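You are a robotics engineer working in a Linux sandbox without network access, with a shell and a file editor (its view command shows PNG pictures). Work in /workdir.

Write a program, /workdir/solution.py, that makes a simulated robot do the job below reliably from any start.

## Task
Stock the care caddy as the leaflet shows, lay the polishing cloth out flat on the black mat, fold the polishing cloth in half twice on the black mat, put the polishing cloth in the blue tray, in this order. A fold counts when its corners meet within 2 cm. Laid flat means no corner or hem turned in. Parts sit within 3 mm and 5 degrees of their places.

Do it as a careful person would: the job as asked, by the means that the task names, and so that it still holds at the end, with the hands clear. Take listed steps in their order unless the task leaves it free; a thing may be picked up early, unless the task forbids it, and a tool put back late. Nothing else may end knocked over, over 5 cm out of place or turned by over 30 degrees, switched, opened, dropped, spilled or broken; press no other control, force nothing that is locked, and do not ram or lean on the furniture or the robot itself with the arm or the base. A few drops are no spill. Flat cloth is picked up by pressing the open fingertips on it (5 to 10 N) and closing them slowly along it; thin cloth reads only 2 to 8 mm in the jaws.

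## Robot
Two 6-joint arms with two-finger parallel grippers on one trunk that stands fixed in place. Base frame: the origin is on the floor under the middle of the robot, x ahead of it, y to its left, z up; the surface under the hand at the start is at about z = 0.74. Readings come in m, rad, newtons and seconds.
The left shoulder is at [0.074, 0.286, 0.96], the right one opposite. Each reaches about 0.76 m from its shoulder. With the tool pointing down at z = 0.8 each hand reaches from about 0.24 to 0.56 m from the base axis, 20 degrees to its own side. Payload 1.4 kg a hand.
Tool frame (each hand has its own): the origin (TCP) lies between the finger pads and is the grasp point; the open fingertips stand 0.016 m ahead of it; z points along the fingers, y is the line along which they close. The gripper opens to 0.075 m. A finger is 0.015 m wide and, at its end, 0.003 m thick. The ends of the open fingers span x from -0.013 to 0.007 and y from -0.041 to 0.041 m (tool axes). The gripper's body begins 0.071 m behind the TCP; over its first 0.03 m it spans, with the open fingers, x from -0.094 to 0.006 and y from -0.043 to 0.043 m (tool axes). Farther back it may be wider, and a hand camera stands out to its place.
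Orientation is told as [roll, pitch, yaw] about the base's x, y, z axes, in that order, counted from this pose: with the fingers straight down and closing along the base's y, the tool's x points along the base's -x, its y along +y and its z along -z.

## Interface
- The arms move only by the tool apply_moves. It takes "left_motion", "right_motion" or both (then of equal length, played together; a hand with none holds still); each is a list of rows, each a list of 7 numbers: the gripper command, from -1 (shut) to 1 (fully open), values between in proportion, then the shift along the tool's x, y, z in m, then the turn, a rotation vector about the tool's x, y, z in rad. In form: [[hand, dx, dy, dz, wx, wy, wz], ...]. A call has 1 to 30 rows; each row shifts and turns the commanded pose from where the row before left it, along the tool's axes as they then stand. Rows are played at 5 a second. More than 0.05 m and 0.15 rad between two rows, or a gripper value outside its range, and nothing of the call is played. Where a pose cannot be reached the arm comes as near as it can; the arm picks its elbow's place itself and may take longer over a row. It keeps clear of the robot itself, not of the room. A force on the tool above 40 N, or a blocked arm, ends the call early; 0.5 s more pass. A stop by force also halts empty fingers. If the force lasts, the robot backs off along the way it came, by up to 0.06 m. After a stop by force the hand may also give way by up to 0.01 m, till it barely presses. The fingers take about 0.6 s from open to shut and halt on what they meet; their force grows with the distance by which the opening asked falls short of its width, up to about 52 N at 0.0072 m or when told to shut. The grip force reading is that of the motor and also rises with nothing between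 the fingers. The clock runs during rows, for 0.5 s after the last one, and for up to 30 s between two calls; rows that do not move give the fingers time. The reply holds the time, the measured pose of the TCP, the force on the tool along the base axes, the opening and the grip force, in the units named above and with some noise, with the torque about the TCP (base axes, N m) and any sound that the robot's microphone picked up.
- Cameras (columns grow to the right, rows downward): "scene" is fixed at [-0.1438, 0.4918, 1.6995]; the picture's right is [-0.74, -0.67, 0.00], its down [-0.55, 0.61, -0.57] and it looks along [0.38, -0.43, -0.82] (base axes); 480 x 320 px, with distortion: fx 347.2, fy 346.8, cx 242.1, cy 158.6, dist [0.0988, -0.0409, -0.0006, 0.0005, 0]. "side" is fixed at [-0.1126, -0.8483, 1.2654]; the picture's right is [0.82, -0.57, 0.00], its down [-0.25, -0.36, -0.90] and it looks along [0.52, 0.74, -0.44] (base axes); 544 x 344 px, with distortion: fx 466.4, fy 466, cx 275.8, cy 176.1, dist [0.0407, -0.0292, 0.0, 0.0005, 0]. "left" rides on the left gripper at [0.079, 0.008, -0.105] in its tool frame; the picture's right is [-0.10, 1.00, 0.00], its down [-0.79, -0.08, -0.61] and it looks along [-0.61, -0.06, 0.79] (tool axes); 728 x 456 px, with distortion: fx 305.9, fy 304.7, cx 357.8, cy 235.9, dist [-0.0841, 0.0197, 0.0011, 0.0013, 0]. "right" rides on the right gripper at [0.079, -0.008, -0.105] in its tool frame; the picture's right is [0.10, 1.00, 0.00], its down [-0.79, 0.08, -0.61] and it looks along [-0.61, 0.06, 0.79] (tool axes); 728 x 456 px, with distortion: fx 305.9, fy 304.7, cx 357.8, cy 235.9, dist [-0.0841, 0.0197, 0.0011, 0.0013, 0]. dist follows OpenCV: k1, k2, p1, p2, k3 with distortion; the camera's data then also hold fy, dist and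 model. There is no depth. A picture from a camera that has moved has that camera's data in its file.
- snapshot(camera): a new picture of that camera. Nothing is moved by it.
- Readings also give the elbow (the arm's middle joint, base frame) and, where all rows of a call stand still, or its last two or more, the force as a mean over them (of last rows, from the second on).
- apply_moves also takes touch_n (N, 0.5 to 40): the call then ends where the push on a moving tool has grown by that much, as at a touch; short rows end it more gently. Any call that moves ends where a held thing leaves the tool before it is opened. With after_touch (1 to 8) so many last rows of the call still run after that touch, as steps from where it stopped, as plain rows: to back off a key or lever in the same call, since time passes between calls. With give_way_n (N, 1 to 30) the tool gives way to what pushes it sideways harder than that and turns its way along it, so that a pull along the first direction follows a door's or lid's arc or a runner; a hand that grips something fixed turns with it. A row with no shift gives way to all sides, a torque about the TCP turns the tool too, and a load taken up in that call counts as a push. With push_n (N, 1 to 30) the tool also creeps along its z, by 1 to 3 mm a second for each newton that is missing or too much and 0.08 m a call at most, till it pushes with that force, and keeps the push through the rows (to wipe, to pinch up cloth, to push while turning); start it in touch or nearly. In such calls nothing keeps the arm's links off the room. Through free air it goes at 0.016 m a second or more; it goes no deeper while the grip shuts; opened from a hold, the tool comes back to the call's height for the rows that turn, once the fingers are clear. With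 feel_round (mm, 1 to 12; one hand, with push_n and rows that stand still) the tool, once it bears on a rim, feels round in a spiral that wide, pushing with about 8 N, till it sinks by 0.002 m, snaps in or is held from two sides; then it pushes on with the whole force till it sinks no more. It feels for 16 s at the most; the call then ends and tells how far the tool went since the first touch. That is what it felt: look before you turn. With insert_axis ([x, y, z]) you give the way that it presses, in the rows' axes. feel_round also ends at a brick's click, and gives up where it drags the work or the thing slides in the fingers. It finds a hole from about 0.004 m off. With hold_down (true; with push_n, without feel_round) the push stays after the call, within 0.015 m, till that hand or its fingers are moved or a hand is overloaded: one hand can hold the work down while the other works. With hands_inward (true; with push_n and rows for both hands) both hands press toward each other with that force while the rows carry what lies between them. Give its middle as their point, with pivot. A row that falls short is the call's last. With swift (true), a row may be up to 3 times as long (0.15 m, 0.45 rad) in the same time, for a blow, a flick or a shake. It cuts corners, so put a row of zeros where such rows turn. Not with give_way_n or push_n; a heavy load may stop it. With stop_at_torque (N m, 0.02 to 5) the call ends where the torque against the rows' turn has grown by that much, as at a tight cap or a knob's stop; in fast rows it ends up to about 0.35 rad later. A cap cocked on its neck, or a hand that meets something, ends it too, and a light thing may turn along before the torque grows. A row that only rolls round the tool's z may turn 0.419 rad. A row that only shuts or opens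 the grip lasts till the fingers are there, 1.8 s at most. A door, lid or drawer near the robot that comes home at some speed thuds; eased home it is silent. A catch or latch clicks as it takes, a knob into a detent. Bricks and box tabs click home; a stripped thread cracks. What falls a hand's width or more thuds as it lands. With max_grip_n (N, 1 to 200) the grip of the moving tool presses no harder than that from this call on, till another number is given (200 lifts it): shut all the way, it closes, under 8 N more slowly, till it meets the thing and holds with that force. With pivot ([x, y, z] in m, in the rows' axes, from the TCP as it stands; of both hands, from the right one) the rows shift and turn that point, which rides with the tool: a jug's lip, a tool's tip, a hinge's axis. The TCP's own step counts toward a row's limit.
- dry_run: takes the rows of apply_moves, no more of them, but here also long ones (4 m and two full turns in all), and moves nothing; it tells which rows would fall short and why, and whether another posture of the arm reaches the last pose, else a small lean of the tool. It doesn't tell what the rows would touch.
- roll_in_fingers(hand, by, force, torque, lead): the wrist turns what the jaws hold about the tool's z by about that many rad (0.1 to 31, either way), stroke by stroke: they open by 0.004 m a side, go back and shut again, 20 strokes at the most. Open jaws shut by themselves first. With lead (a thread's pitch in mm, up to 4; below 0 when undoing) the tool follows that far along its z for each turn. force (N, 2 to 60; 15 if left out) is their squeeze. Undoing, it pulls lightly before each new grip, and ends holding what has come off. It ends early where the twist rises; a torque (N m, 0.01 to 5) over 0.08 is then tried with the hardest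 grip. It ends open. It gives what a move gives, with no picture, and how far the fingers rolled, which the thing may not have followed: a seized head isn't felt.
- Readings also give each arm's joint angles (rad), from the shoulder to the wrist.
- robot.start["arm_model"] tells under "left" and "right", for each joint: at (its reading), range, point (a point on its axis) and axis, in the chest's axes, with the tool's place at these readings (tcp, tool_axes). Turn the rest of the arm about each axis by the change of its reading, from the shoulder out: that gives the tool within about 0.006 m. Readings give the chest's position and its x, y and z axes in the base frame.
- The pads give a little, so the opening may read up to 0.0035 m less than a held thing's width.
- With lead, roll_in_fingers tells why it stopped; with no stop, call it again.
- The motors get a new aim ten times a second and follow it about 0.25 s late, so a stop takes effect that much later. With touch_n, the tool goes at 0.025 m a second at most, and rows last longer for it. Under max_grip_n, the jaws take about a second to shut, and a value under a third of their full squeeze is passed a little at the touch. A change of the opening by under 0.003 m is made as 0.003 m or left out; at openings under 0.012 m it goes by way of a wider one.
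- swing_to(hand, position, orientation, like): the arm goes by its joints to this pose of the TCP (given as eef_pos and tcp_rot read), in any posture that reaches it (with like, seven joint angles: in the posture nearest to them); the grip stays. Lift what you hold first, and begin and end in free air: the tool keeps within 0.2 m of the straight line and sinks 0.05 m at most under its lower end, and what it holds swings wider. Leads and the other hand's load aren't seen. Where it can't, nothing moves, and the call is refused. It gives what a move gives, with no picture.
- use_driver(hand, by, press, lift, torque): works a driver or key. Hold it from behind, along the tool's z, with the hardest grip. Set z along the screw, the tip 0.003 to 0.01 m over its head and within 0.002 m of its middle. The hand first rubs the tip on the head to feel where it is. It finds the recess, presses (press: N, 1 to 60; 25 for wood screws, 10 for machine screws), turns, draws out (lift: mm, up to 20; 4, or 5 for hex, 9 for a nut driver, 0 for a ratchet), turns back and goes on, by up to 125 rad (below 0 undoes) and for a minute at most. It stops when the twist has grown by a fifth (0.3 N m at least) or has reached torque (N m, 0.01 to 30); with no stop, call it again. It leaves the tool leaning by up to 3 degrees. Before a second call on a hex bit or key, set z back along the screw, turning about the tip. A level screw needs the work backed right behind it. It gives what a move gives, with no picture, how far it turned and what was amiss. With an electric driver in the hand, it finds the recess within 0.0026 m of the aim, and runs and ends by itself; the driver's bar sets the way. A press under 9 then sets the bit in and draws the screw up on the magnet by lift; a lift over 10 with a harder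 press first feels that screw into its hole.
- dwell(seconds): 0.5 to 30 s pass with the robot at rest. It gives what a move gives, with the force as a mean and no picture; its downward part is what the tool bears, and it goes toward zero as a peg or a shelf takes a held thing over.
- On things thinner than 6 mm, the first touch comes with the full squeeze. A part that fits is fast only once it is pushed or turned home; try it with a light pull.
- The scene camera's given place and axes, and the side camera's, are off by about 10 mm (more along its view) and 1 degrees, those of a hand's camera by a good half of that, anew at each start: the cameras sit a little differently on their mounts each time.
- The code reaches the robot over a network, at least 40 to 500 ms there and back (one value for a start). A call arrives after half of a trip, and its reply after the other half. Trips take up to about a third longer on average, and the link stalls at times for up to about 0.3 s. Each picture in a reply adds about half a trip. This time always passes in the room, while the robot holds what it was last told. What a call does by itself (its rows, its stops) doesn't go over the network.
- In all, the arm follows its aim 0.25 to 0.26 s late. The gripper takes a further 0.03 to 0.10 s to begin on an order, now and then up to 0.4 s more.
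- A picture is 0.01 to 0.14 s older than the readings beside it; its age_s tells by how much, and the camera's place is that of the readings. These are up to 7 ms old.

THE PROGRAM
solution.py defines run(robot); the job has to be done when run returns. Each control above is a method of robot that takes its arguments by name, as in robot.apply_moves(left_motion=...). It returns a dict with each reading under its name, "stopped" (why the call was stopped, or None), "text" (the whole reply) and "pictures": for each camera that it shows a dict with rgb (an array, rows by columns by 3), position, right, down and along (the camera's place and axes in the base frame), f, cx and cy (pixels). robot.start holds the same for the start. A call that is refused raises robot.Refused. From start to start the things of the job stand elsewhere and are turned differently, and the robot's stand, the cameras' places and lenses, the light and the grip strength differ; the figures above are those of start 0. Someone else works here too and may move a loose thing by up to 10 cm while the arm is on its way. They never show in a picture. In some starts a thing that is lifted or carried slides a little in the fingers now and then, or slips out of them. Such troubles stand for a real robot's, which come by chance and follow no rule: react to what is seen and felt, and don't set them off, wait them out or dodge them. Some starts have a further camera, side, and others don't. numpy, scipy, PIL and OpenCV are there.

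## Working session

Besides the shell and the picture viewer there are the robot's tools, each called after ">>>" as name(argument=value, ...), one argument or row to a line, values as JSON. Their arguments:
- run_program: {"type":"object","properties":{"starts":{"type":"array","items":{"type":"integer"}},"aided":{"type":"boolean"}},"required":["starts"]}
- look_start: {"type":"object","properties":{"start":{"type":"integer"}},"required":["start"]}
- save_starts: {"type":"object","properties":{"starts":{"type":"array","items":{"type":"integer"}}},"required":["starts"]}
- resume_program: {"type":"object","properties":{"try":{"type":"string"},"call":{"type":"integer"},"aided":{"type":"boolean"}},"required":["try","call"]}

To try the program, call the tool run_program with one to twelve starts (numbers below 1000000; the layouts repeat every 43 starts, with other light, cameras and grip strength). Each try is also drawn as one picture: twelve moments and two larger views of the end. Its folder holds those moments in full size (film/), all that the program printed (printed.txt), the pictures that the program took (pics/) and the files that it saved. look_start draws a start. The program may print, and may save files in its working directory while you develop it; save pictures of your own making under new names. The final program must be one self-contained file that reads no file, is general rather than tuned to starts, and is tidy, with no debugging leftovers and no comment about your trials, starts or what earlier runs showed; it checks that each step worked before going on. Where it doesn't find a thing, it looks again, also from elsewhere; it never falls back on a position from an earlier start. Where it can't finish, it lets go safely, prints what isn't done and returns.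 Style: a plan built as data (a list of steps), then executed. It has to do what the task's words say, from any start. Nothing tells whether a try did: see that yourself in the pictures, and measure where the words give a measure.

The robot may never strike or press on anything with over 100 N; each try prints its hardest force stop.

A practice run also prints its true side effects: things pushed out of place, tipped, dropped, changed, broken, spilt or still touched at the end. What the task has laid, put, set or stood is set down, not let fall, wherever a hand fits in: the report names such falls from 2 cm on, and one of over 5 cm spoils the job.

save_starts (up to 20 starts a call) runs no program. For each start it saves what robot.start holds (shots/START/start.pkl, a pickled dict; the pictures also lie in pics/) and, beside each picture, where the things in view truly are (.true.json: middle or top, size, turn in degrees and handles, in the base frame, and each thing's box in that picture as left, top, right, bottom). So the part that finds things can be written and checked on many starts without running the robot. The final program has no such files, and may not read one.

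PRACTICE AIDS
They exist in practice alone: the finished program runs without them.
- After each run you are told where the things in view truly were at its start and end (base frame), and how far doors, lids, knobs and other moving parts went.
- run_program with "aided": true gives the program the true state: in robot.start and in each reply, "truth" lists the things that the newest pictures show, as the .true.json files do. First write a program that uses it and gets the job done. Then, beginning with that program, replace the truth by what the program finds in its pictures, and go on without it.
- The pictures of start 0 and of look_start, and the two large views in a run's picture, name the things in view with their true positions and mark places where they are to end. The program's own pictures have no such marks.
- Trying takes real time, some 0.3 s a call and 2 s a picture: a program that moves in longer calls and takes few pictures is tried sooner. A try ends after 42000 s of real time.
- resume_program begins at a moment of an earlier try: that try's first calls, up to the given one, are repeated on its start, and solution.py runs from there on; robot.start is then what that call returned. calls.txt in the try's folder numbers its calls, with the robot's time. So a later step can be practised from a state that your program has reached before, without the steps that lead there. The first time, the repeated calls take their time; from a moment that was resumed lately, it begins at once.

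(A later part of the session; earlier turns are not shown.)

```bash
cd /workdir; cat src/g_cloth_sight.py; cat dev/gw.py
```

```text
class Tip:
    """A pointed place on the cloth's outline, the way into the cloth from it, and the chance that it is a corner."""

    def __init__(self, point, inward, index, chance=1.0):
        self.point, self.inward, self.index, self.chance = point, inward, index, chance


class Footprint:
    """The cloth as seen from above, put together from pictures."""

    def __init__(self, views, centre, half, z, things=(), step=0.001, walls=()):
        self.grid, self.step = level_grid([*centre[:2], 0], (half, half), step, z), step
        lowest = np.full(self.grid.shape[:2], np.inf, np.float32)
        for view in views:
            pixels = view.project(self.grid)
            hidden = np.any([view.hidden] + [view.covered_by(thing.corners(), 4) for thing in things], axis=0)
            seen = sample((~hidden).astype(np.float32), pixels) > 0.99
            lowest = np.where(seen, np.minimum(lowest, sample(view.cached(clothiness), pixels)), lowest)
        for wall in walls:
            lowest[wall.distance(self.grid) < 0] = 0
        self.known = np.isfinite(lowest)
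        mask = cv2.morphologyEx((self.known & (lowest > 1)).astype(np.uint8), cv2.MORPH_OPEN, None)
        count, labels, stats, _ = cv2.connectedComponentsWithStats(mask)
        self.area, self.middle, self.outline, self.free = 0.0, np.array(centre), np.zeros((0, 3)), np.zeros(0, bool)
        if count > 1:
            self.mask = ndimage.binary_fill_holes(labels == 1 + np.argmax(stats[1:, cv2.CC_STAT_AREA]))
            self.area = self.mask.sum() * step ** 2
            self.middle = self.grid[self.mask].mean(axis=0)
            self.trace()

    def trace(self):
        """The outline, anticlockwise at even steps, and which of its points are truly the cloth's edge."""
        contour = max(cv2.findContours(self.mask.astype(np.uint8), cv2.RETR_EXTERNAL, cv2.CHAIN_APPROX_NONE)[0], key=len)[:, 0]
        free = ndimage.binary_erosion(self.known, iterations=3)[contour[:, 1], contour[:, 0]]
        points = ndimage.gaussian_filter1d(self.grid[contour[:, 1], contour[:, 0]], 1.0, axis=0, mode="wrap")
        if np.cross(points - self.middle, np.roll(points, -1, axis=0) - self.middle)[:, 2].sum() < 0:
            points, free = points[::-1], free[::-1]
        run = np.r_[0, np.cumsum(np.linalg.norm(np.diff(points, axis=0, append=points[:1]), axis=1))]
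        at = np.arange(0, run[-1], self.step)
        self.outline = np.column_stack([np.interp(at, run, np.r_[column, column[0]]) for column in points.T])
        self.free = np.interp(at, run, np.r_[free, free[0]]) > 0.99

    def at(self, index):
        return self.outline[index % len(self.outline)]

    def straight_run(self, index, way, tolerance=0.004):
        """For how many steps the outline runs straight on from a point."""
        best = 0
        for length in range(20, min(320, len(self.outline) // 2), 5):
            piece = self.at(index + way * np.arange(3, length))
            if np.ptp(piece @ np.cross(UP, unit(piece[-1] - piece[0]))) > tolerance + 0.02 * length * self.step:
                break
            best = length
        return best

    def tips(self, span=22, widest=2.3):
        if len(self.outline) < 6 * span:
            return []
        back, ahead = (np.roll(self.outline, k, axis=0) - self.outline for k in (span, -span))
        angles = np.arctan2(np.cross(ahead, back)[:, 2], np.sum(ahead * back, axis=1)) % (2 * math.pi)
        sharpest = angles == ndimage.minimum_filter1d(angles, 2 * span + 1, mode="wrap")
        clear = ndimage.minimum_filter1d(self.free, span + 1, mode="wrap")
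        found = []
        for i in np.flatnonzero(sharpest & clear & (angles < widest)):
            inward = unit(unit(back[i]) + unit(ahead[i]))
            index = i - 8 + np.argmin(self.at(i + np.arange(-8, 9)) @ inward)
            around = self.mask[np.linalg.norm(self.grid - self.at(index), axis=2) < 0.05].mean()
            odds = math.exp(3.8 - 15.5 * around - 2.6 * max(angles[i] - 1.7, 0) + 34 * self.area)
            found.append(Tip(self.at(index), inward, index, odds / (1 + odds)))
        return found

    def hem_chance(self, first, second):
        """The chance that two tips are the ends of one hem."""
        length, count = apart(first.point, second.point), len(self.outline)
        run = abs(wrap(first.index - second.index, count)) * self.step
        beside = (self.outline - first.point) @ np.cross(UP, unit(second.point - first.point))
        odds = 4 * first.chance * second.chance * math.exp(
            -18 * min(beside.max(), -beside.min()) - 40 * max(run - 0.3, 0) - 10 * max(0.26 - length, 0) - 89 * max(length - 0.285, 0))
        return odds / (1 + odds)

    def corner(self, near, inward, reach):
        """Where the two hems that run toward a place would meet, or None if they are not both in view."""
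        offsets, meeting = self.outline[self.free] - near, np.array(near)
        hems = [rot(turn * UP) @ inward for turn in (math.pi / 4, -math.pi / 4)]
        for along, across in (hems, hems[::-1]):
            on_hem = (np.abs(offsets @ along - reach) < 0.03) & (np.abs(offsets @ across) < 0.03)
            if on_hem.sum() < 12:
                return None
            meeting += np.median(offsets[on_hem] @ across) * across
        return meeting

    def bluntness(self, near, inward, depth=0.01):
        """How much seems cut off the square corner near a place."""
        offsets = self.grid[self.mask] - near
        within = offsets[np.linalg.norm(offsets, axis=1) < 0.06] @ inward
        return np.sum(within < within.min() + depth) * self.step ** 2 / (2 * depth) - depth / 2 if len(within) else 0.06

    def outermost(self, near, outward, within=0.045):
        """The point of the cloth's edge near a place that lies farthest in a direction, or None if it is not in view."""
        close = np.flatnonzero(np.linalg.norm((self.outline - near)[:, :2], axis=1) < within)
        index = close[np.argmax(self.outline[close] @ outward)] if len(close) else None
        return self.outline[index] if index is not None and self.free[index] and apart(self.outline[index], near) < within - 0.003 else None


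class Quad:
    """The four straight sides that best fit a footprint; its corners go anticlockwise from the near right one."""

    def __init__(self, footprint):
        outline = footprint.outline
        box = cv2.boxPoints(cv2.minAreaRect((outline[:, :2] * 1000).astype(np.float32))) / 1000
        box = np.column_stack([box, outline[:4, 2]])
        box = box[np.argsort(heading(box - box.mean(axis=0)))]
        lines, self.dent = [], 0.0
        for start, end, last in zip(box, np.roll(box, -1, axis=0), np.roll(box, 1, axis=0)):
            along, across = [(outline - start) @ way / (way @ way) for way in (end - start, last - start)]
            on_side = (np.abs(along - 0.5) < 0.36) & (across < 0.5)
            slope, offset = np.polyfit(along[on_side], across[on_side], 1) if on_side.sum() > 10 else (0, 0)
            lines.append(np.cross(*[at_height(start + s * (end - start) + (offset + slope * s) * (last - start), 1) for s in (0, 1)]))
            self.dent = max(self.dent, np.max((across - offset - slope * along)[on_side], initial=0) * apart(start, last))
        meetings = np.cross(lines, np.roll(lines, 1, axis=0))
        self.corners = np.array([at_height(point / point[2], box[0, 2]) for point in meetings])
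        self.middle = self.corners.mean(axis=0)
        edges = np.roll(self.corners, -1, axis=0) - self.corners
        self.sides = np.linalg.norm(edges, axis=1)
        self.inwards = np.array([unit(unit(after) - unit(before)) for after, before in zip(edges, np.roll(edges, 1, axis=0))])
        self.missing = np.array([np.min((outline - corner) @ inward) for corner, inward in zip(self.corners, self.inwards)])
        self.blunt = np.array([footprint.bluntness(corner, inward) for corner, inward in zip(self.corners, self.inwards)])
        self.yaw = heading(edges[0] - edges[2] + np.cross(edges[1] - edges[3], UP))
        self.size = np.array([self.sides[::2].mean(), self.sides[1::2].mean()])
        self.box = np.array([apart(*box[:2]), apart(*box[1:3])])
        self.fill = footprint.area / self.box.prod()


def clothiness(rgb):
    """Over 1 where the picture shows the yellow cloth."""
    yellow = yellowness(rgb)
    logs = log_colours(rgb)
    tint = np.median(np.append(yellow[(np.abs(yellow) < 0.25) & (np.abs(greenness(rgb)) < 0.1)], 0.0))
    glare = np.clip((np.exp(logs[..., :2].min(axis=2)) - 215) / 30, 0, 1)
    needed = 0.30 - 0.24 * glare
    return (np.minimum((yellow - tint) / needed, 3) * (logs[..., 0] > logs[..., 1] - 0.1)).astype(np.float32)
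from lib import *
import re
rows=[]
for f in sorted(glob.glob('runs/*/log.txt')):
    for l in open(f):
        m=re.search(r'^\[(\d+).*STATE ([GT])\S* open (\S+) area (\S+) sides (\S+) fill (\S+) dent (\d+) yaw (\S+) box (\S+) mat \d at (\S+) MAX (\d+)',l)
        if m and m[2]==sys.argv[1] and float(m[4])>0.02 and float(m[6])>0.91 and max(json.loads(m[9]))<164: rows.append((int(m[11]),f[5:-8],int(m[1]),m[4],m[6],m[5]))
rows.sort(); ims=[];labs=[]
def shade(rgb): return log_colours(rgb,0.7)[...,:2].mean(axis=2)
for mx,r,n,a,fl,sd in rows:
    fs=[f for f in sorted(glob.glob(f'runs/{r}/views/*.pkl')) if int(os.path.basename(f).split('_')[0])<=n][-2:]
    vs=[load_view(f) for f in fs]
    c=np.array(vs[-1].truth['polishing cloth']['centre'])
    F=Footprint(vs,c,0.115,MAT_Z+0.003); q=Quad(F)
    depth=ndimage.distance_transform_edt(F.mask)*0.001
    far=np.linalg.norm((F.grid-q.corners[1])[...,:2],axis=2)<0.08
    out=[];row=[]
    for v in vs:
        px=v.project(F.grid); s=sample(v.cached(shade),px)
        ok=ndimage.binary_erosion((sample((~v.hidden).astype(np.float32),px)>0.99)&(sample(v.cached(clothiness),px)>0.7),iterations=6)
        g=ndimage.gaussian_gradient_magnitude(s,1.0)
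        base=np.median(g[ok&F.mask])
        e=(g>0.016)&ok&F.mask
        d=np.sort(depth[e&far])[::-1]; d2=np.sort(depth[e])[::-1]
        out.append((round(base,4),int(d[20]*1000) if len(d)>20 else 0,int(d2[40]*1000) if len(d2)>40 else 0))
        im=sample(v.rgb,px)[...,::-1].copy(); im[e]=(0,0,255); im[e&far]=(255,0,0); row.append(im[::-1,::-1])
    print(mx,r,a,fl,sd,out)
    ims.append(np.hstack(row)); labs.append(f'{mx} {r}')
show(ims,4,462,labs); print(len(ims))
```

```bash
cd /workdir; cat src/h_cloth_hands.py
```

```text
class Grasp:
    """A place to pinch the cloth, the way into the cloth from there, and the tip that it was measured from."""

    def __init__(self, point, inward, tip=None):
        self.point, self.inward, self.tip = np.array(point, float), inward, tip


class Track:
    """One hand's way with the cloth: its poses from the pinch on, and how far it turns on the way."""

    def __init__(self, side, grasp, cost, poses, turn=0.0):
        self.side, self.grasp, self.cost, self.poses, self.turn = side, grasp, cost, poses, turn
        self.bulk = None

    def inward(self):
        return rot(self.turn * UP) @ self.grasp.inward


class ClothHands:
    """Finding the cloth, and pinching, sliding and releasing it."""

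    WIDTH, FORCE, DEPTH, ONE_LAYER = 0.045, 7.0, 0.026, 0.0026

    def __init__(self, cell):
        self.cell, self.hands = cell, cell.hands
        self.seen = self.quad = None

    @property
    def middle(self):
        return at_height(self.cell.mat.place, MAT_Z)

    def on_ground(self, point):
        return at_height(point, self.cell.ground(point))

    def footprint(self, views, centre, half, step=0.001):
        things, walls = [[thing for name, thing in self.cell.room.things.items() if name in names] for names in ([*HOLES, "caddy"], ["leaflet"])]
        return Footprint(views, centre, half, self.cell.ground(centre) + 0.003, things, step, walls)

    def close_up(self, side, centre, half=0.1):
        return self.footprint([self.cell.look(side)], centre, half)

    @staticmethod
    def tip_in(cloth, near, outward, within=0.045):
        tip = cloth.outermost(near, outward, within)
        if tip is None:
            raise Hindered("the cloth is not where it was seen")
        return tip

    def view_of_mat(self, side):
        """A picture, set right by the mat's edges where it shows them."""
        view, mat = self.cell.look(side), self.cell.mat
        cloth = ndimage.binary_dilation(view.cached(clothiness) > 0.7, iterations=6)
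        seen = sight(view, mat, mat.place, (10, 5, 3), [0.008] * 3 + [0.015] * 3, cloth)
        if seen and seen[2] > 0.6:
            view.pose = view.tool @ nudge(seen[0]) @ view.mount
        return view

    def look_round(self, centre, views):
        """The cloth near this point, from as many more pictures as it takes to see all its edge."""
        side = "left" if centre[1] > self.middle[1] else "right"
        for back, yaw in [(0.16, -0.35), (0.13, 0.45), (0.05, -1.1), (0.05, 1.1)]:
            views = views + [self.cell.look_at(side, centre, back, 0.22, yaw)]
            cloth = self.footprint(views, centre, 0.26)
            if len(views) > 1 and cloth.free.all():
                break
        return cloth

    def find(self):
        """Looks for the cloth on the mat, and round the mat if it is not there."""
        cell, (x, y, _) = self.cell, self.middle
        with contextlib.suppress(Hindered):
            cell.travel({side: cell.stance(side, [max(x - 0.06, 0.27), y + hand.sign * 0.21, 1.06], -hand.sign * 0.9)
                         for side, hand in self.hands.items()}, dict.fromkeys(SIDES, OPEN_WIDTH), rest=1)
        views = [self.view_of_mat(side) for side in SIDES]
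        rough = self.footprint(views, self.middle, 0.56, 0.004)
        places = [rough.middle] * bool(rough.area > 0.006) + list(self.middle + [[0.12, 0.36, 0], [-0.1, 0.36, 0], [0, -0.3, 0], [-0.15, 0, 0]])
        for place in places:
            on_mat = cell.ground(place) == MAT_Z
            self.seen = self.footprint(views, place, 0.28)
            if not (on_mat and self.seen.area > 0.006 and self.seen.free.all()):
                self.seen = self.look_round(place, views * on_mat)
            if self.seen.area > 0.006:
                self.quad = Quad(self.seen)
                return
        raise Trouble("the polishing cloth was not found")

    def on_mat(self):
        return bool(np.all(np.abs(apply(inverse(level_frame(self.cell.mat.place)), self.seen.outline)[:, :2]) < MAT_HALF))

    def holds(self, side):
        return self.hands[side].grip < -0.9 and 0.0005 < self.hands[side].width < 0.03

    def on_table(self, side, points, yaws, width):
        """For each yaw, the least lean (nan if there is none) at which both fingertips can stand on this point, or on each of several."""
        leans, fitting = np.radians([0, 8, 16, -8, 24, 32, -16, 40]), True
        for point in np.atleast_2d(points):
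            poses = with_tips_at(point, tool_axes(np.asarray(yaws, float)[:, None], leans))
            beyond = shifted(poses, 0.025 * UP + 0.012 * level(self.cell.radial(side, point)))
            fitting &= (self.cell.room_at(side, poses, width + 0.005) > 0.002) & (self.cell.room_at(side, beyond, width) > 0.002)
        return np.where(fitting.any(axis=1), leans[fitting.argmax(axis=1)], np.nan)

    def options(self, side, points, ridge, width=WIDTH):
        """Ways to set the fingers on these points, as (cost, yaw, lean); best with the ridge between them along that heading."""
        radial = self.cell.radial(side, np.atleast_2d(points)[0])
        yaws = radial + wrap(ridge - radial + np.radians(np.arange(0, 360, 15)))
        return sorted((0.5 * abs(wrap(yaw - ridge, math.pi)) + 0.8 * abs(lean) + 0.1 * abs(yaw - radial), yaw, lean)
                      for yaw, lean in zip(yaws, self.on_table(side, points, yaws, width)) if np.isfinite(lean))

    def along(self, side, stations, yaw, lean, turn):
        """Poses through stations (point, share of the turn done); the last stands on the table. None if out of reach."""
        poses = []
        for point, share in stations[:-1]:
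            poses.append(self.cell.leaning(side, point, tool_axes(yaw + share * turn, lean * max(0.0, 1 - 2 * share))))
            if poses[-1] is None:
                return None
        end = stations[-1][0]
        last = self.on_table(side, end, [yaw + turn], 0.03)[0]
        if np.isfinite(last):
            return poses + [with_tips_at(end, tool_axes(yaw + turn, last))]
        last = self.cell.leaning(side, end + 0.008 * UP, tool_axes(yaw + turn), width=0.03)
        return None if last is None else poses + [last]

    def track(self, side, grasp, option, stations, turn=0.0):
        cost, yaw, lean = option
        poses = self.along(side, stations, yaw, lean, turn) if stations else []
        if poses is None:
            return None
        poses = [with_tips_at(grasp.point, tool_axes(yaw, lean))] + poses
        return Track(side, grasp, cost + 0.8 * math.acos(min(1.0, -poses[-1][2, 2])) + 3 * abs(poses[-1][2, 1]), poses, turn)

    def teams(self, tracks, count=3):
        """The cheapest few choices (cost, a track for each hand that has any) in which the arms keep clear of each other."""
        waiting = {side: [Track(side, None, 0.0, [self.cell.home(side)])] for side in SIDES if side not in tracks}
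        pairs = itertools.product(*[filter(None, {**tracks, **waiting}[side]) for side in SIDES])
        found = []
        for pair in sorted(pairs, key=lambda pair: pair[0].cost + pair[1].cost):
            for track in pair:
                track.bulk = track.bulk or self.cell.bulk_at(track.side, track.poses, self.WIDTH)
            if between(pair[0].bulk, pair[1].bulk).min() > 0.012:
                found.append((pair[0].cost + pair[1].cost, [track for track in pair if track.grasp]))
                if len(found) == count:
                    break
        return found

    def pick(self, teams, width=WIDTH):
        """The cheapest of these teams that the robot itself lets through."""
        for _, team in sorted(teams, key=lambda team: team[0])[:8]:
            closer = {track.side: [0, -0.015 * self.hands[track.side].sign * (len(team) - 1), 0] for track in team}
            if self.cell.can({track.side: [shifted(track.poses[0], closer[track.side])] + track.poses for track in team}, width):
                return team
        raise Hindered("the hands cannot get at the cloth there")

    def hover(self, poses, width, height=0.065):
        """Brings the fingers over these poses at that width; a hand with none goes home."""
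        cell = self.cell
        goals = {side: cell.above(side, poses[side], height) if side in poses else cell.home(side) for side in SIDES}
        cell.travel(goals, dict.fromkeys(poses, width), rest=1)

    def approach(self, poses):
        """Brings the fingertips exactly over these poses, close above the cloth."""
        self.cell.move({side: [raised(pose, 0.018), raised(pose, 0.009)] for side, pose in poses.items()}, speed=0.12, rest=1)
        self.cell.rig.trim(list(poses))

    def bear(self, poses, force):
        """Leans on both fingertips alike with about this force, and holds back as much as the loaded arm would slide outward."""
        for last in (False, True):
            goals = {}
            for side, pose in poses.items():
                hand, now = self.hands[side], self.cell.pose(side)
                over, outward = hand.force[2] - force, level(self.cell.radial(side, now[:3, 3]))
                slide = last * np.clip(0.026 * now[:3, 2] @ outward, 0.002, 0.007) * outward
                turn = rot((rotvec(pose[:3, :3] @ now[:3, :3].T) @ now[:3, 0]) * now[:3, 0])
                rise = np.clip(over / (1200 if over > 0 else 450), -0.012, 0.012)
                goals[side] = with_tips_at(tips_of(hand.goal) + rise * UP - slide, turn @ hand.goal[:3, :3])
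            self.cell.rig.go(goals, rest=1)

    def touch(self, poses, force):
        """Lets the shut fingertips creep down at these poses till they bear on the cloth."""
        self.approach(poses)
        self.cell.move({side: raised(pose, 0.002) for side, pose in poses.items()}, speed=0.12)
        self.cell.rig.play({side: [(self.hands[side].goal, -1.0)] * 4 for side in poses}, push_n=force)

    def gather(self, sides, width):
        """Closes the pressed fingers slowly along the cloth."""
        hands = {side: self.hands[side] for side in sides}
        grips = [grip_for(w) for w in np.linspace(width, 0.006, round(width / 0.009))] + [-1.0]
        for _ in range(2):
            if not self.cell.rig.play({side: [(hand.goal, grip) for grip in grips if grip <= max(hand.grip, -1.0)] for side, hand in hands.items()}):
                break

    def ungather(self, sides, width):
        """Opens the pressed fingers along the cloth, which draws it flat again."""
        self.cell.rig.play({side: [(self.hands[side].goal, grip_for(w)) for w in np.linspace(0.008, width + 0.008, 6)] for side in sides})

    def take_up(self, poses, lift):
        """Lifts the shut fingers from these poses. Returns the hands that hold the cloth."""
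        goals = {side: raised(pose, lift) if lift < 0.02 else self.cell.above(side, pose, lift) for side, pose in poses.items()}
        self.cell.move(goals, dict.fromkeys(poses, -1.0), speed=0.12, persist=True)
        return [side for side in poses if self.holds(side)]

    def press(self, poses, force):
        self.approach(poses)
        self.cell.move(poses, speed=0.12, rest=2)
        self.bear(poses, force)

    def pinch(self, poses, width=WIDTH, force=FORCE, lift=0.04, thickest=OPEN_WIDTH):
        """Presses the open fingertips on the cloth, closes them and lifts a little. Returns the hands that hold it."""
        self.press(poses, force)
        self.gather(poses, width)
        say('   pinch', {side: round(self.hands[side].width * 1000, 1) for side in poses}, 'W', width)
        fitting = {side: pose for side, pose in poses.items() if self.hands[side].width < thickest}
        if len(fitting) < len(poses):
            self.ungather([side for side in poses if side not in fitting], width)
        return self.take_up(fitting, lift) if fitting else []

    def carry(self, ways, speed=0.13):
        """Takes the hands through these poses, and on past any that they cannot quite reach."""
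        while self.cell.move(ways, speed=speed, persist=True) and self.cell.rig.legs_left:
            ways = {side: way[-self.cell.rig.legs_left:] for side, way in ways.items()}

    def lower(self, sides):
        """Brings those of these hands that hold the cloth in the air over the mat, and down."""
        cell, ways = self.cell, {}
        for side in sides:
            point = cell.tips(side)
            if self.holds(side) and point[2] > MAT_Z + 0.03:
                spot = np.clip(point, np.maximum(self.middle - 0.16, [0.3, -1, 0]), self.middle + 0.16)
                ways[side] = [cell.stance(side, at_height(spot, z), heading(cell.pose(side)[:3, 1]) - math.pi / 2) for z in (point[2], MAT_Z + 0.008)]
        if ways:
            self.carry(ways)

    def lift_off(self, sides):
        self.cell.move({side: self.cell.above(side, self.cell.pose(side), 0.06) for side in sides}, persist=True)

    def let_go(self, inwards, width=WIDTH, wipe=0.0):
        """Opens the fingers on the table, the inner one staying where it is; wipes outward by so much, and lifts them."""
        cell, paths = self.cell, {}
        self.lower(inwards)
        for side, inward in inwards.items():
            closing = cell.pose(side)[:3, 1] * [1, 1, 0]
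            away = -width / 2 * (closing @ inward) * closing
            paths[side] = [(shifted(self.hands[side].goal, share * away), grip_for(share * width)) for share in (0.25, 0.5, 0.75, 1, 1)]
        if cell.rig.play(paths):
            cell.set_grips(dict.fromkeys(inwards, grip_for(width)), 3)
        if wipe:
            cell.shift({side: 0.006 * UP - wipe * inward for side, inward in inwards.items()}, speed=0.06)
        self.lift_off(inwards)

    def put_down(self):
        """Lowers whatever the hands hold to the mat, and opens them."""
        holding = [side for side in SIDES if self.holds(side)]
        if holding:
            self.let_go(dict.fromkeys(holding, np.zeros(3)))

    def strokes(self, side, start, end, yaw=None):
        """Tracks on which the shut fingertips slide along the table from start to end, best at this yaw."""
        return [Track(side, Grasp(start, unit(start - end)), cost, [with_tips_at(point, tool_axes(yaw, lean)) for point in (start, end)])
                for cost, yaw, lean in self.options(side, [start, end], self.cell.radial(side, start) if yaw is None else yaw, 0.01)[:9]]

    def slide(self, team, force=4.0):
        """Presses the shut fingertips on the cloth and draws it along their tracks."""
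        self.hover({track.side: track.poses[0] for track in team}, 0.0, 0.035)
        self.touch({track.side: track.poses[0] for track in team}, force)
        self.cell.shift({track.side: (track.poses[1] - track.poses[0])[:3, 3] for track in team}, speed=0.06, push_n=force)
        self.lift_off([track.side for track in team])

    def drag(self, sides, start, by):
        """One of these hands draws the cloth along from a point."""
        start = at_height(start, MAT_Z)
        self.slide(self.pick([team for side in sides for team in self.teams({side: self.strokes(side, start, start + by)})], 0.0))
```

```bash
cd /workdir; cat src/k_spreading.py
```

```text
class Spreading(ClothHands):
    """Laying the cloth out flat: hanging it up and laying it down till it is open, then seeing to its corners."""

    SIDE_LENGTH, HANG = 0.283, 0.265
    CORNER_HANDS = ("right", "right", "left", "left")
    # Pinches that seldom take more than the top layer, as (how much deeper, width, thickest catch that is kept).
    PEELING = [(deeper, width, ClothHands.ONE_LAYER) for deeper, width in ((0.0, 0.028), (0.012, 0.028), (0.02, 0.034), (-0.006, 0.024))]

    def __init__(self, cell):
        super().__init__(cell)
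        self.luck = np.random.default_rng(0)
        self.spent, self.tried, self.areas, self.passed = [], [], [], set()
        self.folded = False

    def best_place(self):
        """Where on the mat the middle of the open cloth is easiest to reach."""
        return np.clip([0.42, 0.0, MAT_Z], self.middle - [0.028, 0.02, 0], self.middle + [0.028, 0.02, 0])

    def doubtful(self, quad):
        """The corners that may be turned in."""
        return [i for i in np.argsort(-quad.blunt) if quad.missing[i] > 0.018 or i not in self.passed and max(quad.blunt[i], 0.6 * quad.missing[i]) > 0.0055]

    def is_flat(self):
        quad = self.quad
        return (self.seen.area > 0.078 and self.on_mat() and not self.doubtful(quad) and quad.sides.min() > 0.274 and quad.dent < 0.009
                and abs(quad.yaw) < 0.25 and apart(quad.middle, self.best_place()) < 0.05)

    def grasp(self, tip):
        return Grasp(self.on_ground(tip.point + self.DEPTH * tip.inward), tip.inward, tip.point)

    def aim(self, side, tip):
        """How far a close picture shows a tip of the cloth from where it was seen."""
        cloth = self.close_up(side, tip)
        off = min((cloth.outline - tip) * [1, 1, 0], key=np.linalg.norm, default=UP)
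        if np.linalg.norm(off) > 0.04:
            raise Hindered("the cloth is not where it was seen")
        offs = [(near.point - tip) * [1, 1, 0] for near in cloth.tips() if apart(near.point, tip + off) < 0.025]
        return min(offs, key=np.linalg.norm, default=off * (np.linalg.norm(off) > 0.012))

    def take(self, team):
        """Pinches with each hand, and again with one that missed; from a folded cloth it seeks to take one layer alone."""
        tries = self.PEELING * self.folded + [(0.0, self.WIDTH, OPEN_WIDTH), (0.008, self.WIDTH, OPEN_WIDTH)]
        self.folded = False
        self.hover({track.side: track.poses[0] for track in team}, tries[0][1])
        for attempt, (deeper, width, thickest) in enumerate(tries):
            if attempt:
                self.cell.move({track.side: self.cell.above(track.side, track.poses[0], 0.065) for track in team},
                               {track.side: grip_for(width) for track in team}, rest=2)
            held = self.pinch({track.side: shifted(track.poses[0], self.aim(track.side, track.grasp.tip) + deeper * track.grasp.inward)
                               for track in team}, width, thickest=thickest)
            team = [track for track in team if track.side not in held]
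            if not team:
                return
        raise Hindered("the cloth did not come up in the fingers")

    def stretch(self):
        """Draws the hands apart till the cloth is taut between them; returns their distance."""
        def spread():
            return apart(self.cell.tips("left"), self.cell.tips("right"))

        asked = spread()
        while asked < 0.44 and all(self.holds(side) for side in SIDES):
            stopped = self.cell.shift({side: [0, hand.sign * 0.012, 0] for side, hand in self.hands.items()}, speed=0.1)
            asked += 0.024
            pull = (self.hands["right"].force[1] - self.hands["left"].force[1]) / 2
            if stopped or (asked - spread() > 0.015 and pull > 2.3) or asked - spread() > 0.035:
                return spread() - 0.006 - 0.002 * max(pull - 2, 0)
        return spread()

    @staticmethod
    def descent(start, end, hang):
        """Points from which a hanging cloth lands with its tail at start, and is drawn out and dragged on to end."""
        along, length = unit((end - start) * [1, 1, 0]), apart(start, end)
        profile = [(0.0, 1.08), (0.04, 0.92), (0.2, 0.76), (0.55, 0.5), (0.88, 0.25), (1.04, 0.13)]
        points = [at_height(start + min(run * hang, length - 0.03) * along, MAT_Z + rise * hang) for run, rise in profile]
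        return points + [at_height(end - 0.008 * along, MAT_Z + 0.018), end]

    def laying(self, side, width, way):
        """One hand's stations as both lay down a cloth held this wide, away from the robot (way 1) or toward it."""
        end = self.best_place() + [0.125 * way, self.hands[side].sign * width / 2, 0.001]
        start = np.array([max(self.middle[0] - 0.26, 0.215) if way > 0 else self.middle[0] + 0.2, *end[1:]])
        return [(point, 1.0) for point in self.descent(start, end, self.HANG)]

    def hanging_teams(self, pair, width):
        """Teams that take the cloth by a left and a right place, turn it square and lay it down as it trails."""
        edge, low = pair[0].point - pair[1].point, (pair[0].point + pair[1].point) / 2
        swing = wrap(math.pi / 2 - heading(edge))
        options = [self.options(side, grasp.point, heading(grasp.inward))[:9] for side, grasp in zip(SIDES, pair)]
        trailing = np.cross(unit(edge), self.seen.middle - low)[2]
        teams = []
        for way in (1, -1) if abs(swing) < 2.1 else ():
            tracks = {}
            for side, grasp, choices in zip(SIDES, pair, options):
                sign, laying = self.hands[side].sign, self.laying(side, width, way)
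                top = np.array([min(laying[0][0][0], 0.55), self.best_place()[1], 1.07])
                stations = [(at_height(low + share * (top - low), low[2] + share ** 0.6 * (top[2] - low[2]))
                             + sign * (0.5 - 0.04 * share) * rot(share * swing * UP) @ edge, share) for share in (0.15, 0.4, 0.7, 1.0)]
                askew = wrap(heading(grasp.inward) - heading(-sign * edge))
                tracks[side] = [self.track(side, grasp, option, stations + laying, swing + np.clip(askew, -1, 1) - askew) for option in choices]
            teams += [(cost + 0.3 * abs(swing) + np.clip(-60 * way * trailing, 0, 3), team) for cost, team in self.teams(tracks)]
        return teams

    def hang(self, first, second, width):
        """Takes the cloth up taut between both hands, and lays it down on the mat."""
        cell = self.cell
        team = self.pick([team for pair in ((first, second), (second, first)) for team in self.hanging_teams(pair, width) if team[0] < 3.5])
        yield
        self.take(team)
        self.carry({track.side: track.poses[1:5] for track in team}, 0.2)
        width, way = self.stretch(), np.sign(team[0].poses[-1][0, 3] - self.middle[0])
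        poses = {track.side: self.along(track.side, self.laying(track.side, width, way), heading(track.poses[0][:3, 1]) - math.pi / 2 + track.turn, 0, 0)
                 for track in team}
        if None in poses.values() or not cell.can(poses, 0.0):
            poses = {track.side: track.poses[5:] for track in team}
        self.carry(poses, 0.15)
        self.spent = [cell.tips(side) for side in SIDES]
        self.let_go({track.side: track.inward() for track in team})

    def drape(self, grasp, hang=0.37):
        """Hangs the cloth from one place and draws it out across the mat."""
        teams = []
        for side in SIDES:
            options, tracks = self.options(side, grasp.point, heading(grasp.inward))[:4], []
            for direction in np.radians([-90, -115, -70, 90, 115, 70]):
                along, turn = level(direction), wrap(direction + math.pi - heading(grasp.inward))
                end = self.middle + 0.004 * UP + 0.4 * hang * along + [np.clip(0.41 - self.middle[0], -0.05, 0.05), 0, 0]
                descent = self.descent(end - 1.2 * hang * along, end, hang)
                tail = np.array([at_height(point, MAT_Z + 0.01) for point in descent[:3]])
                snags = sum(thing.distance(tail).min() < 0.03 for thing in self.cell.room.things.values())
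                stations = [(at_height(grasp.point + share * (descent[0] - grasp.point), grasp.point[2] + share ** 0.5 * hang), share)
                            for share in (0.1, 0.35, 0.65)] + [(point, 1.0) for point in descent]
                tracks += [self.track(side, grasp, (cost + (1.1 - part) * abs(turn) + snags + abs(along[0]) / 2, yaw, lean), stations, part * turn)
                           for cost, yaw, lean in options for part in (1.0, 0.5)]
            teams += self.teams({side: tracks})
        track, = self.pick(teams)
        yield
        self.take([track])
        self.carry({track.side: track.poses[1:]}, 0.2)
        self.spent, self.areas = [], []
        self.let_go({track.side: track.inward()})

    def beside(self, tip):
        """A grasp some way along the longer straight edge that runs from a tip, or None if it has no such edge."""
        run, way = max((self.seen.straight_run(tip.index, way), way) for way in (-1, 1))
        index = tip.index + way * min(run - 12, 110)
        inward = np.cross(UP, unit(self.seen.at(index + 10) - self.seen.at(index - 10)))
        return Grasp(self.on_ground(self.seen.at(index) + 0.016 * inward), unit(inward + tip.inward), tip.point) if run > 70 else None

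    def peelings(self):
        """Liftings that open a folded cloth by its own corners, which lie at its far edge."""
        quad, outline = self.quad, self.seen.outline
        right, left = [self.grasp(Tip(outline[np.argmin(outline @ quad.inwards[i])], quad.inwards[i], 0)) for i in (1, 2)]
        return [(8.0, self.drape, [right])] + [(20.0, self.hang, [left, right, 0.24])] * (apart(left.tip, right.tip) > 0.24)

    def liftings(self):
        """Ways to take the cloth up and lay it down again, as (promise, action, its grasps)."""
        cloth = self.seen
        tips = cloth.tips()
        stuck = len(self.areas) > 3 and max(self.areas[-3:]) < min(max(self.areas[:-3]) + 0.003, 0.06)
        rim = [Tip(cloth.at(i), np.cross(UP, unit(cloth.at(i + 15) - cloth.at(i - 15))), i, 0.03) for i in range(0, len(cloth.outline), 90)]
        heaped = self.cell.ground(cloth.middle) < MAT_Z
        found = [((0.6 if stuck else 0.1) * tip.chance * (0.1 if heaped and tip.inward[0] < -0.1 else 1), self.drape, [self.grasp(tip)])
                 for tip in tips + rim]
        if self.folded:
            found += self.peelings()
        for first, second in () if heaped else itertools.combinations(tips, 2):
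            length = apart(first.point, second.point)
            if 0.15 < length <= 0.31:
                found.append((cloth.hem_chance(first, second), self.hang, [self.grasp(first), self.grasp(second), 0.24]))
            for end, corner in ((first, second), (second, first)) if length > 0.29 and cloth.area < 0.06 else ():
                if self.beside(corner):
                    found.append((0.4 * corner.chance, self.hang, [self.grasp(end), self.beside(corner), 0.3]))
        return found

    def freshness(self, grasps):
        """Less than 1 for places at which the cloth was last held, or could not be taken."""
        used = [sum(apart(grasp.point, point) < 0.05 for point in self.spent) for grasp in grasps if isinstance(grasp, Grasp)]
        return 0.8 ** sum(used) * 0.3 ** min(used)

    def pull_corners(self, ends):
        """Presses each hand on a corner and draws it out; ends tells where each lies, its way inward and where it belongs."""
        def team_for(tips, inset=0.018):
            return self.pick(self.teams({side: self.strokes(side, at_height(tips[side] + inset * inward, MAT_Z), at_height(goal + inset * inward, MAT_Z))
                                         for side, (_, inward, goal) in ends.items()}), 0.0)

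        self.hover({track.side: track.poses[0] for track in team_for({side: end[0] for side, end in ends.items()})}, 0.05, 0.08)
        self.slide(team_for({side: self.tip_in(self.close_up(side, tip), tip, -inward) for side, (tip, inward, _) in ends.items()}))

    def tauten(self, quad):
        """Draws out both diagonals, and with that moves the cloth toward its best place."""
        off = self.best_place() - quad.middle
        middle, yaw = quad.middle + off * min(1.0, 0.04 / np.linalg.norm(off)), quad.yaw - np.clip(quad.yaw, -0.2, 0.2)
        outwards = level(yaw + np.radians([-135, -45, 45, 135]))
        goals, tips = middle + (self.SIDE_LENGTH / math.sqrt(2) + 0.006) * outwards, quad.corners
        for diagonal in sorted([(0, 2), (1, 3)], key=lambda pair: apart(*quad.corners[list(pair)])):
            self.pull_corners({self.CORNER_HANDS[i]: (tips[i], -outwards[i], goals[i]) for i in diagonal})
            tips = middle + (quad.corners - quad.middle) @ rot((quad.yaw - yaw) * UP)

    def inspect(self, side, corner, inward):
        """A corner's tip and how blunt it is, as seen from over the cloth, from where one that only stands up looks whole."""
        spot = corner + 0.075 * inward
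        poses = [with_tips_at(spot, tool_axes(yaw, lean)) for _, yaw, lean in self.options(side, spot, heading(inward) + math.pi / 2) if level(yaw) @ inward < 0.3]
        track, = self.pick(self.teams({side: [Track(side, Grasp(spot, inward), 0.0, [pose]) for pose in poses]}), OPEN_WIDTH)
        self.hover({side: track.poses[0]}, OPEN_WIDTH, 0.075)
        cloth = self.close_up(side, corner)
        tip = self.tip_in(cloth, corner + 0.01 * inward, -inward, 0.05)
        edge = cloth.outline[np.linalg.norm(cloth.outline - tip, axis=1) < 0.05]
        say('   blunt', round(1000 * cloth.bluntness(tip, inward), 1))
        return at_height(edge[(edge - tip) @ inward < 0.005].mean(axis=0), MAT_Z), cloth.bluntness(tip, inward)

    def skim(self, side, start, end, inward, rise):
        """Feels for the cloth at start, and passes the shut fingertips to end this high above it."""
        cell, hand = self.cell, self.hands[side]
        track, = self.pick(self.teams({side: self.strokes(side, start, end, heading(inward) + math.pi / 2)}), 0.0)
        self.hover({side: track.poses[0]}, 0.0, 0.035)
        self.touch({side: track.poses[0]}, 3.0)
        height = hand.pose[2, 3] + rise
        cell.shift({side: (rise + 0.003) * UP})
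        for share in [0.0] + [1 / 7] * 7:
            cell.shift({side: share * (end - start) + 0.8 * (height - hand.pose[2, 3]) * UP}, speed=0.08)
        self.lift_off([side])

    def turn_out(self, quad, i):
        """Looks closely at a corner, and brushes it open if it is turned over."""
        side, corner, inward = self.CORNER_HANDS[i], at_height(quad.corners[i], MAT_Z), quad.inwards[i]
        for rise in (0.003, 0.0015, None):
            tip, blunt = self.inspect(side, corner, inward)
            if blunt < 0.0065 and quad.missing[i] < 0.018 or blunt < 0.005:
                return self.passed.add(i)
            if rise:
                self.skim(side, tip + (max(blunt, quad.missing[i]) + 0.022) * inward, tip - (quad.missing[i] + 0.022) * inward, inward, rise)

    def scrape(self, quad, side):
        """Draws one side of the cloth out over the mat's edge and back, which strips out whatever is tucked under it."""
        ends = [i for i in range(4) if self.CORNER_HANDS[i] == side]
        out, hem = np.array([0.0, self.hands[side].sign, 0.0]), quad.corners[ends].mean(axis=0)
        tucked = np.clip(max(1.5 * quad.missing[ends].max(), self.SIDE_LENGTH - quad.sides[1::2].min()), 0.025, 0.06)
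        run = MAT_HALF[1] - np.min((quad.corners[ends] - self.middle) @ out) + tucked + 0.012
        self.drag([side], hem - max(tucked + 0.025, run + (hem - self.middle) @ out - MAT_HALF[1] + 0.012) * out, run * out)
        self.drag([other_side(side)], 2 * quad.middle - hem + (run + 0.03) * out, -(run + (quad.middle - self.middle) @ out) * out)

    def remedies(self, quad):
        """What may be done for a nearly flat cloth without lifting it, best first."""
        if self.seen.area < 0.062 or quad.fill < 0.86 or quad.missing.max() > 0.04 or abs(quad.yaw) > 0.4:
            return []
        turned = self.doubtful(quad)
        sides = sorted(SIDES, key=lambda side: -sum(quad.blunt[i] for i in range(4) if self.CORNER_HANDS[i] == side))
        narrow = quad.sides[1::2].min() < 0.268 and quad.size[0] > 0.265 or quad.dent > 0.009 and quad.sides.min() > 0.268
        hems = [(self.scrape, side) for side in sides if narrow]
        if self.seen.area < 0.072 or quad.sides.min() < 0.24:
            return hems
        corners = [(self.turn_out, i) for i in turned] + [(self.scrape, self.CORNER_HANDS[i]) for i in turned]
        first = corners + [(self.tauten,)] if quad.sides.min() > 0.265 else [(self.tauten,)] + corners
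        return first + hems + first + [(self.turn_out, i) for i in turned if quad.blunt[i] < 0.01] * 2

    def dress(self):
        """Does the next of these that has not been tried since the cloth was laid; false if none is left."""
        remedies = self.remedies(self.quad)
        for place, remedy in enumerate(remedies):
            if self.tried.count(remedy) < remedies[:place + 1].count(remedy):
                self.tried.append(remedy)
                say('  act', remedy[0].__name__, remedy[1:])
                remedy[0](self.quad, *remedy[1:])
                return True
        return False

    def lift(self):
        """Takes the cloth up and lays it down again, in the most promising way that the hands can go."""
        self.areas.append(self.seen.area)
        chosen = sorted(((promise * self.freshness(grasps) * self.luck.uniform(0.8, 1.2), action, grasps)
                         for promise, action, grasps in self.liftings()), key=lambda choice: -choice[0])
        for promise, action, grasps in chosen[:14]:
            moves = action(*grasps)
            try:
                next(moves)
            except Hindered:
                say('  no plan', action.__name__, round(promise, 2))
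                continue
            say('  act', action.__name__, round(promise, 2), [label(g) for g in grasps])
            self.spent += [grasp.point for grasp in grasps[:2]]
            self.tried, self.passed = [], set()
            return next(moves, None)
        raise Trouble("the polishing cloth lies where the hands cannot take it")

    def spread(self):
        if not self.dress():
            self.lift()
```

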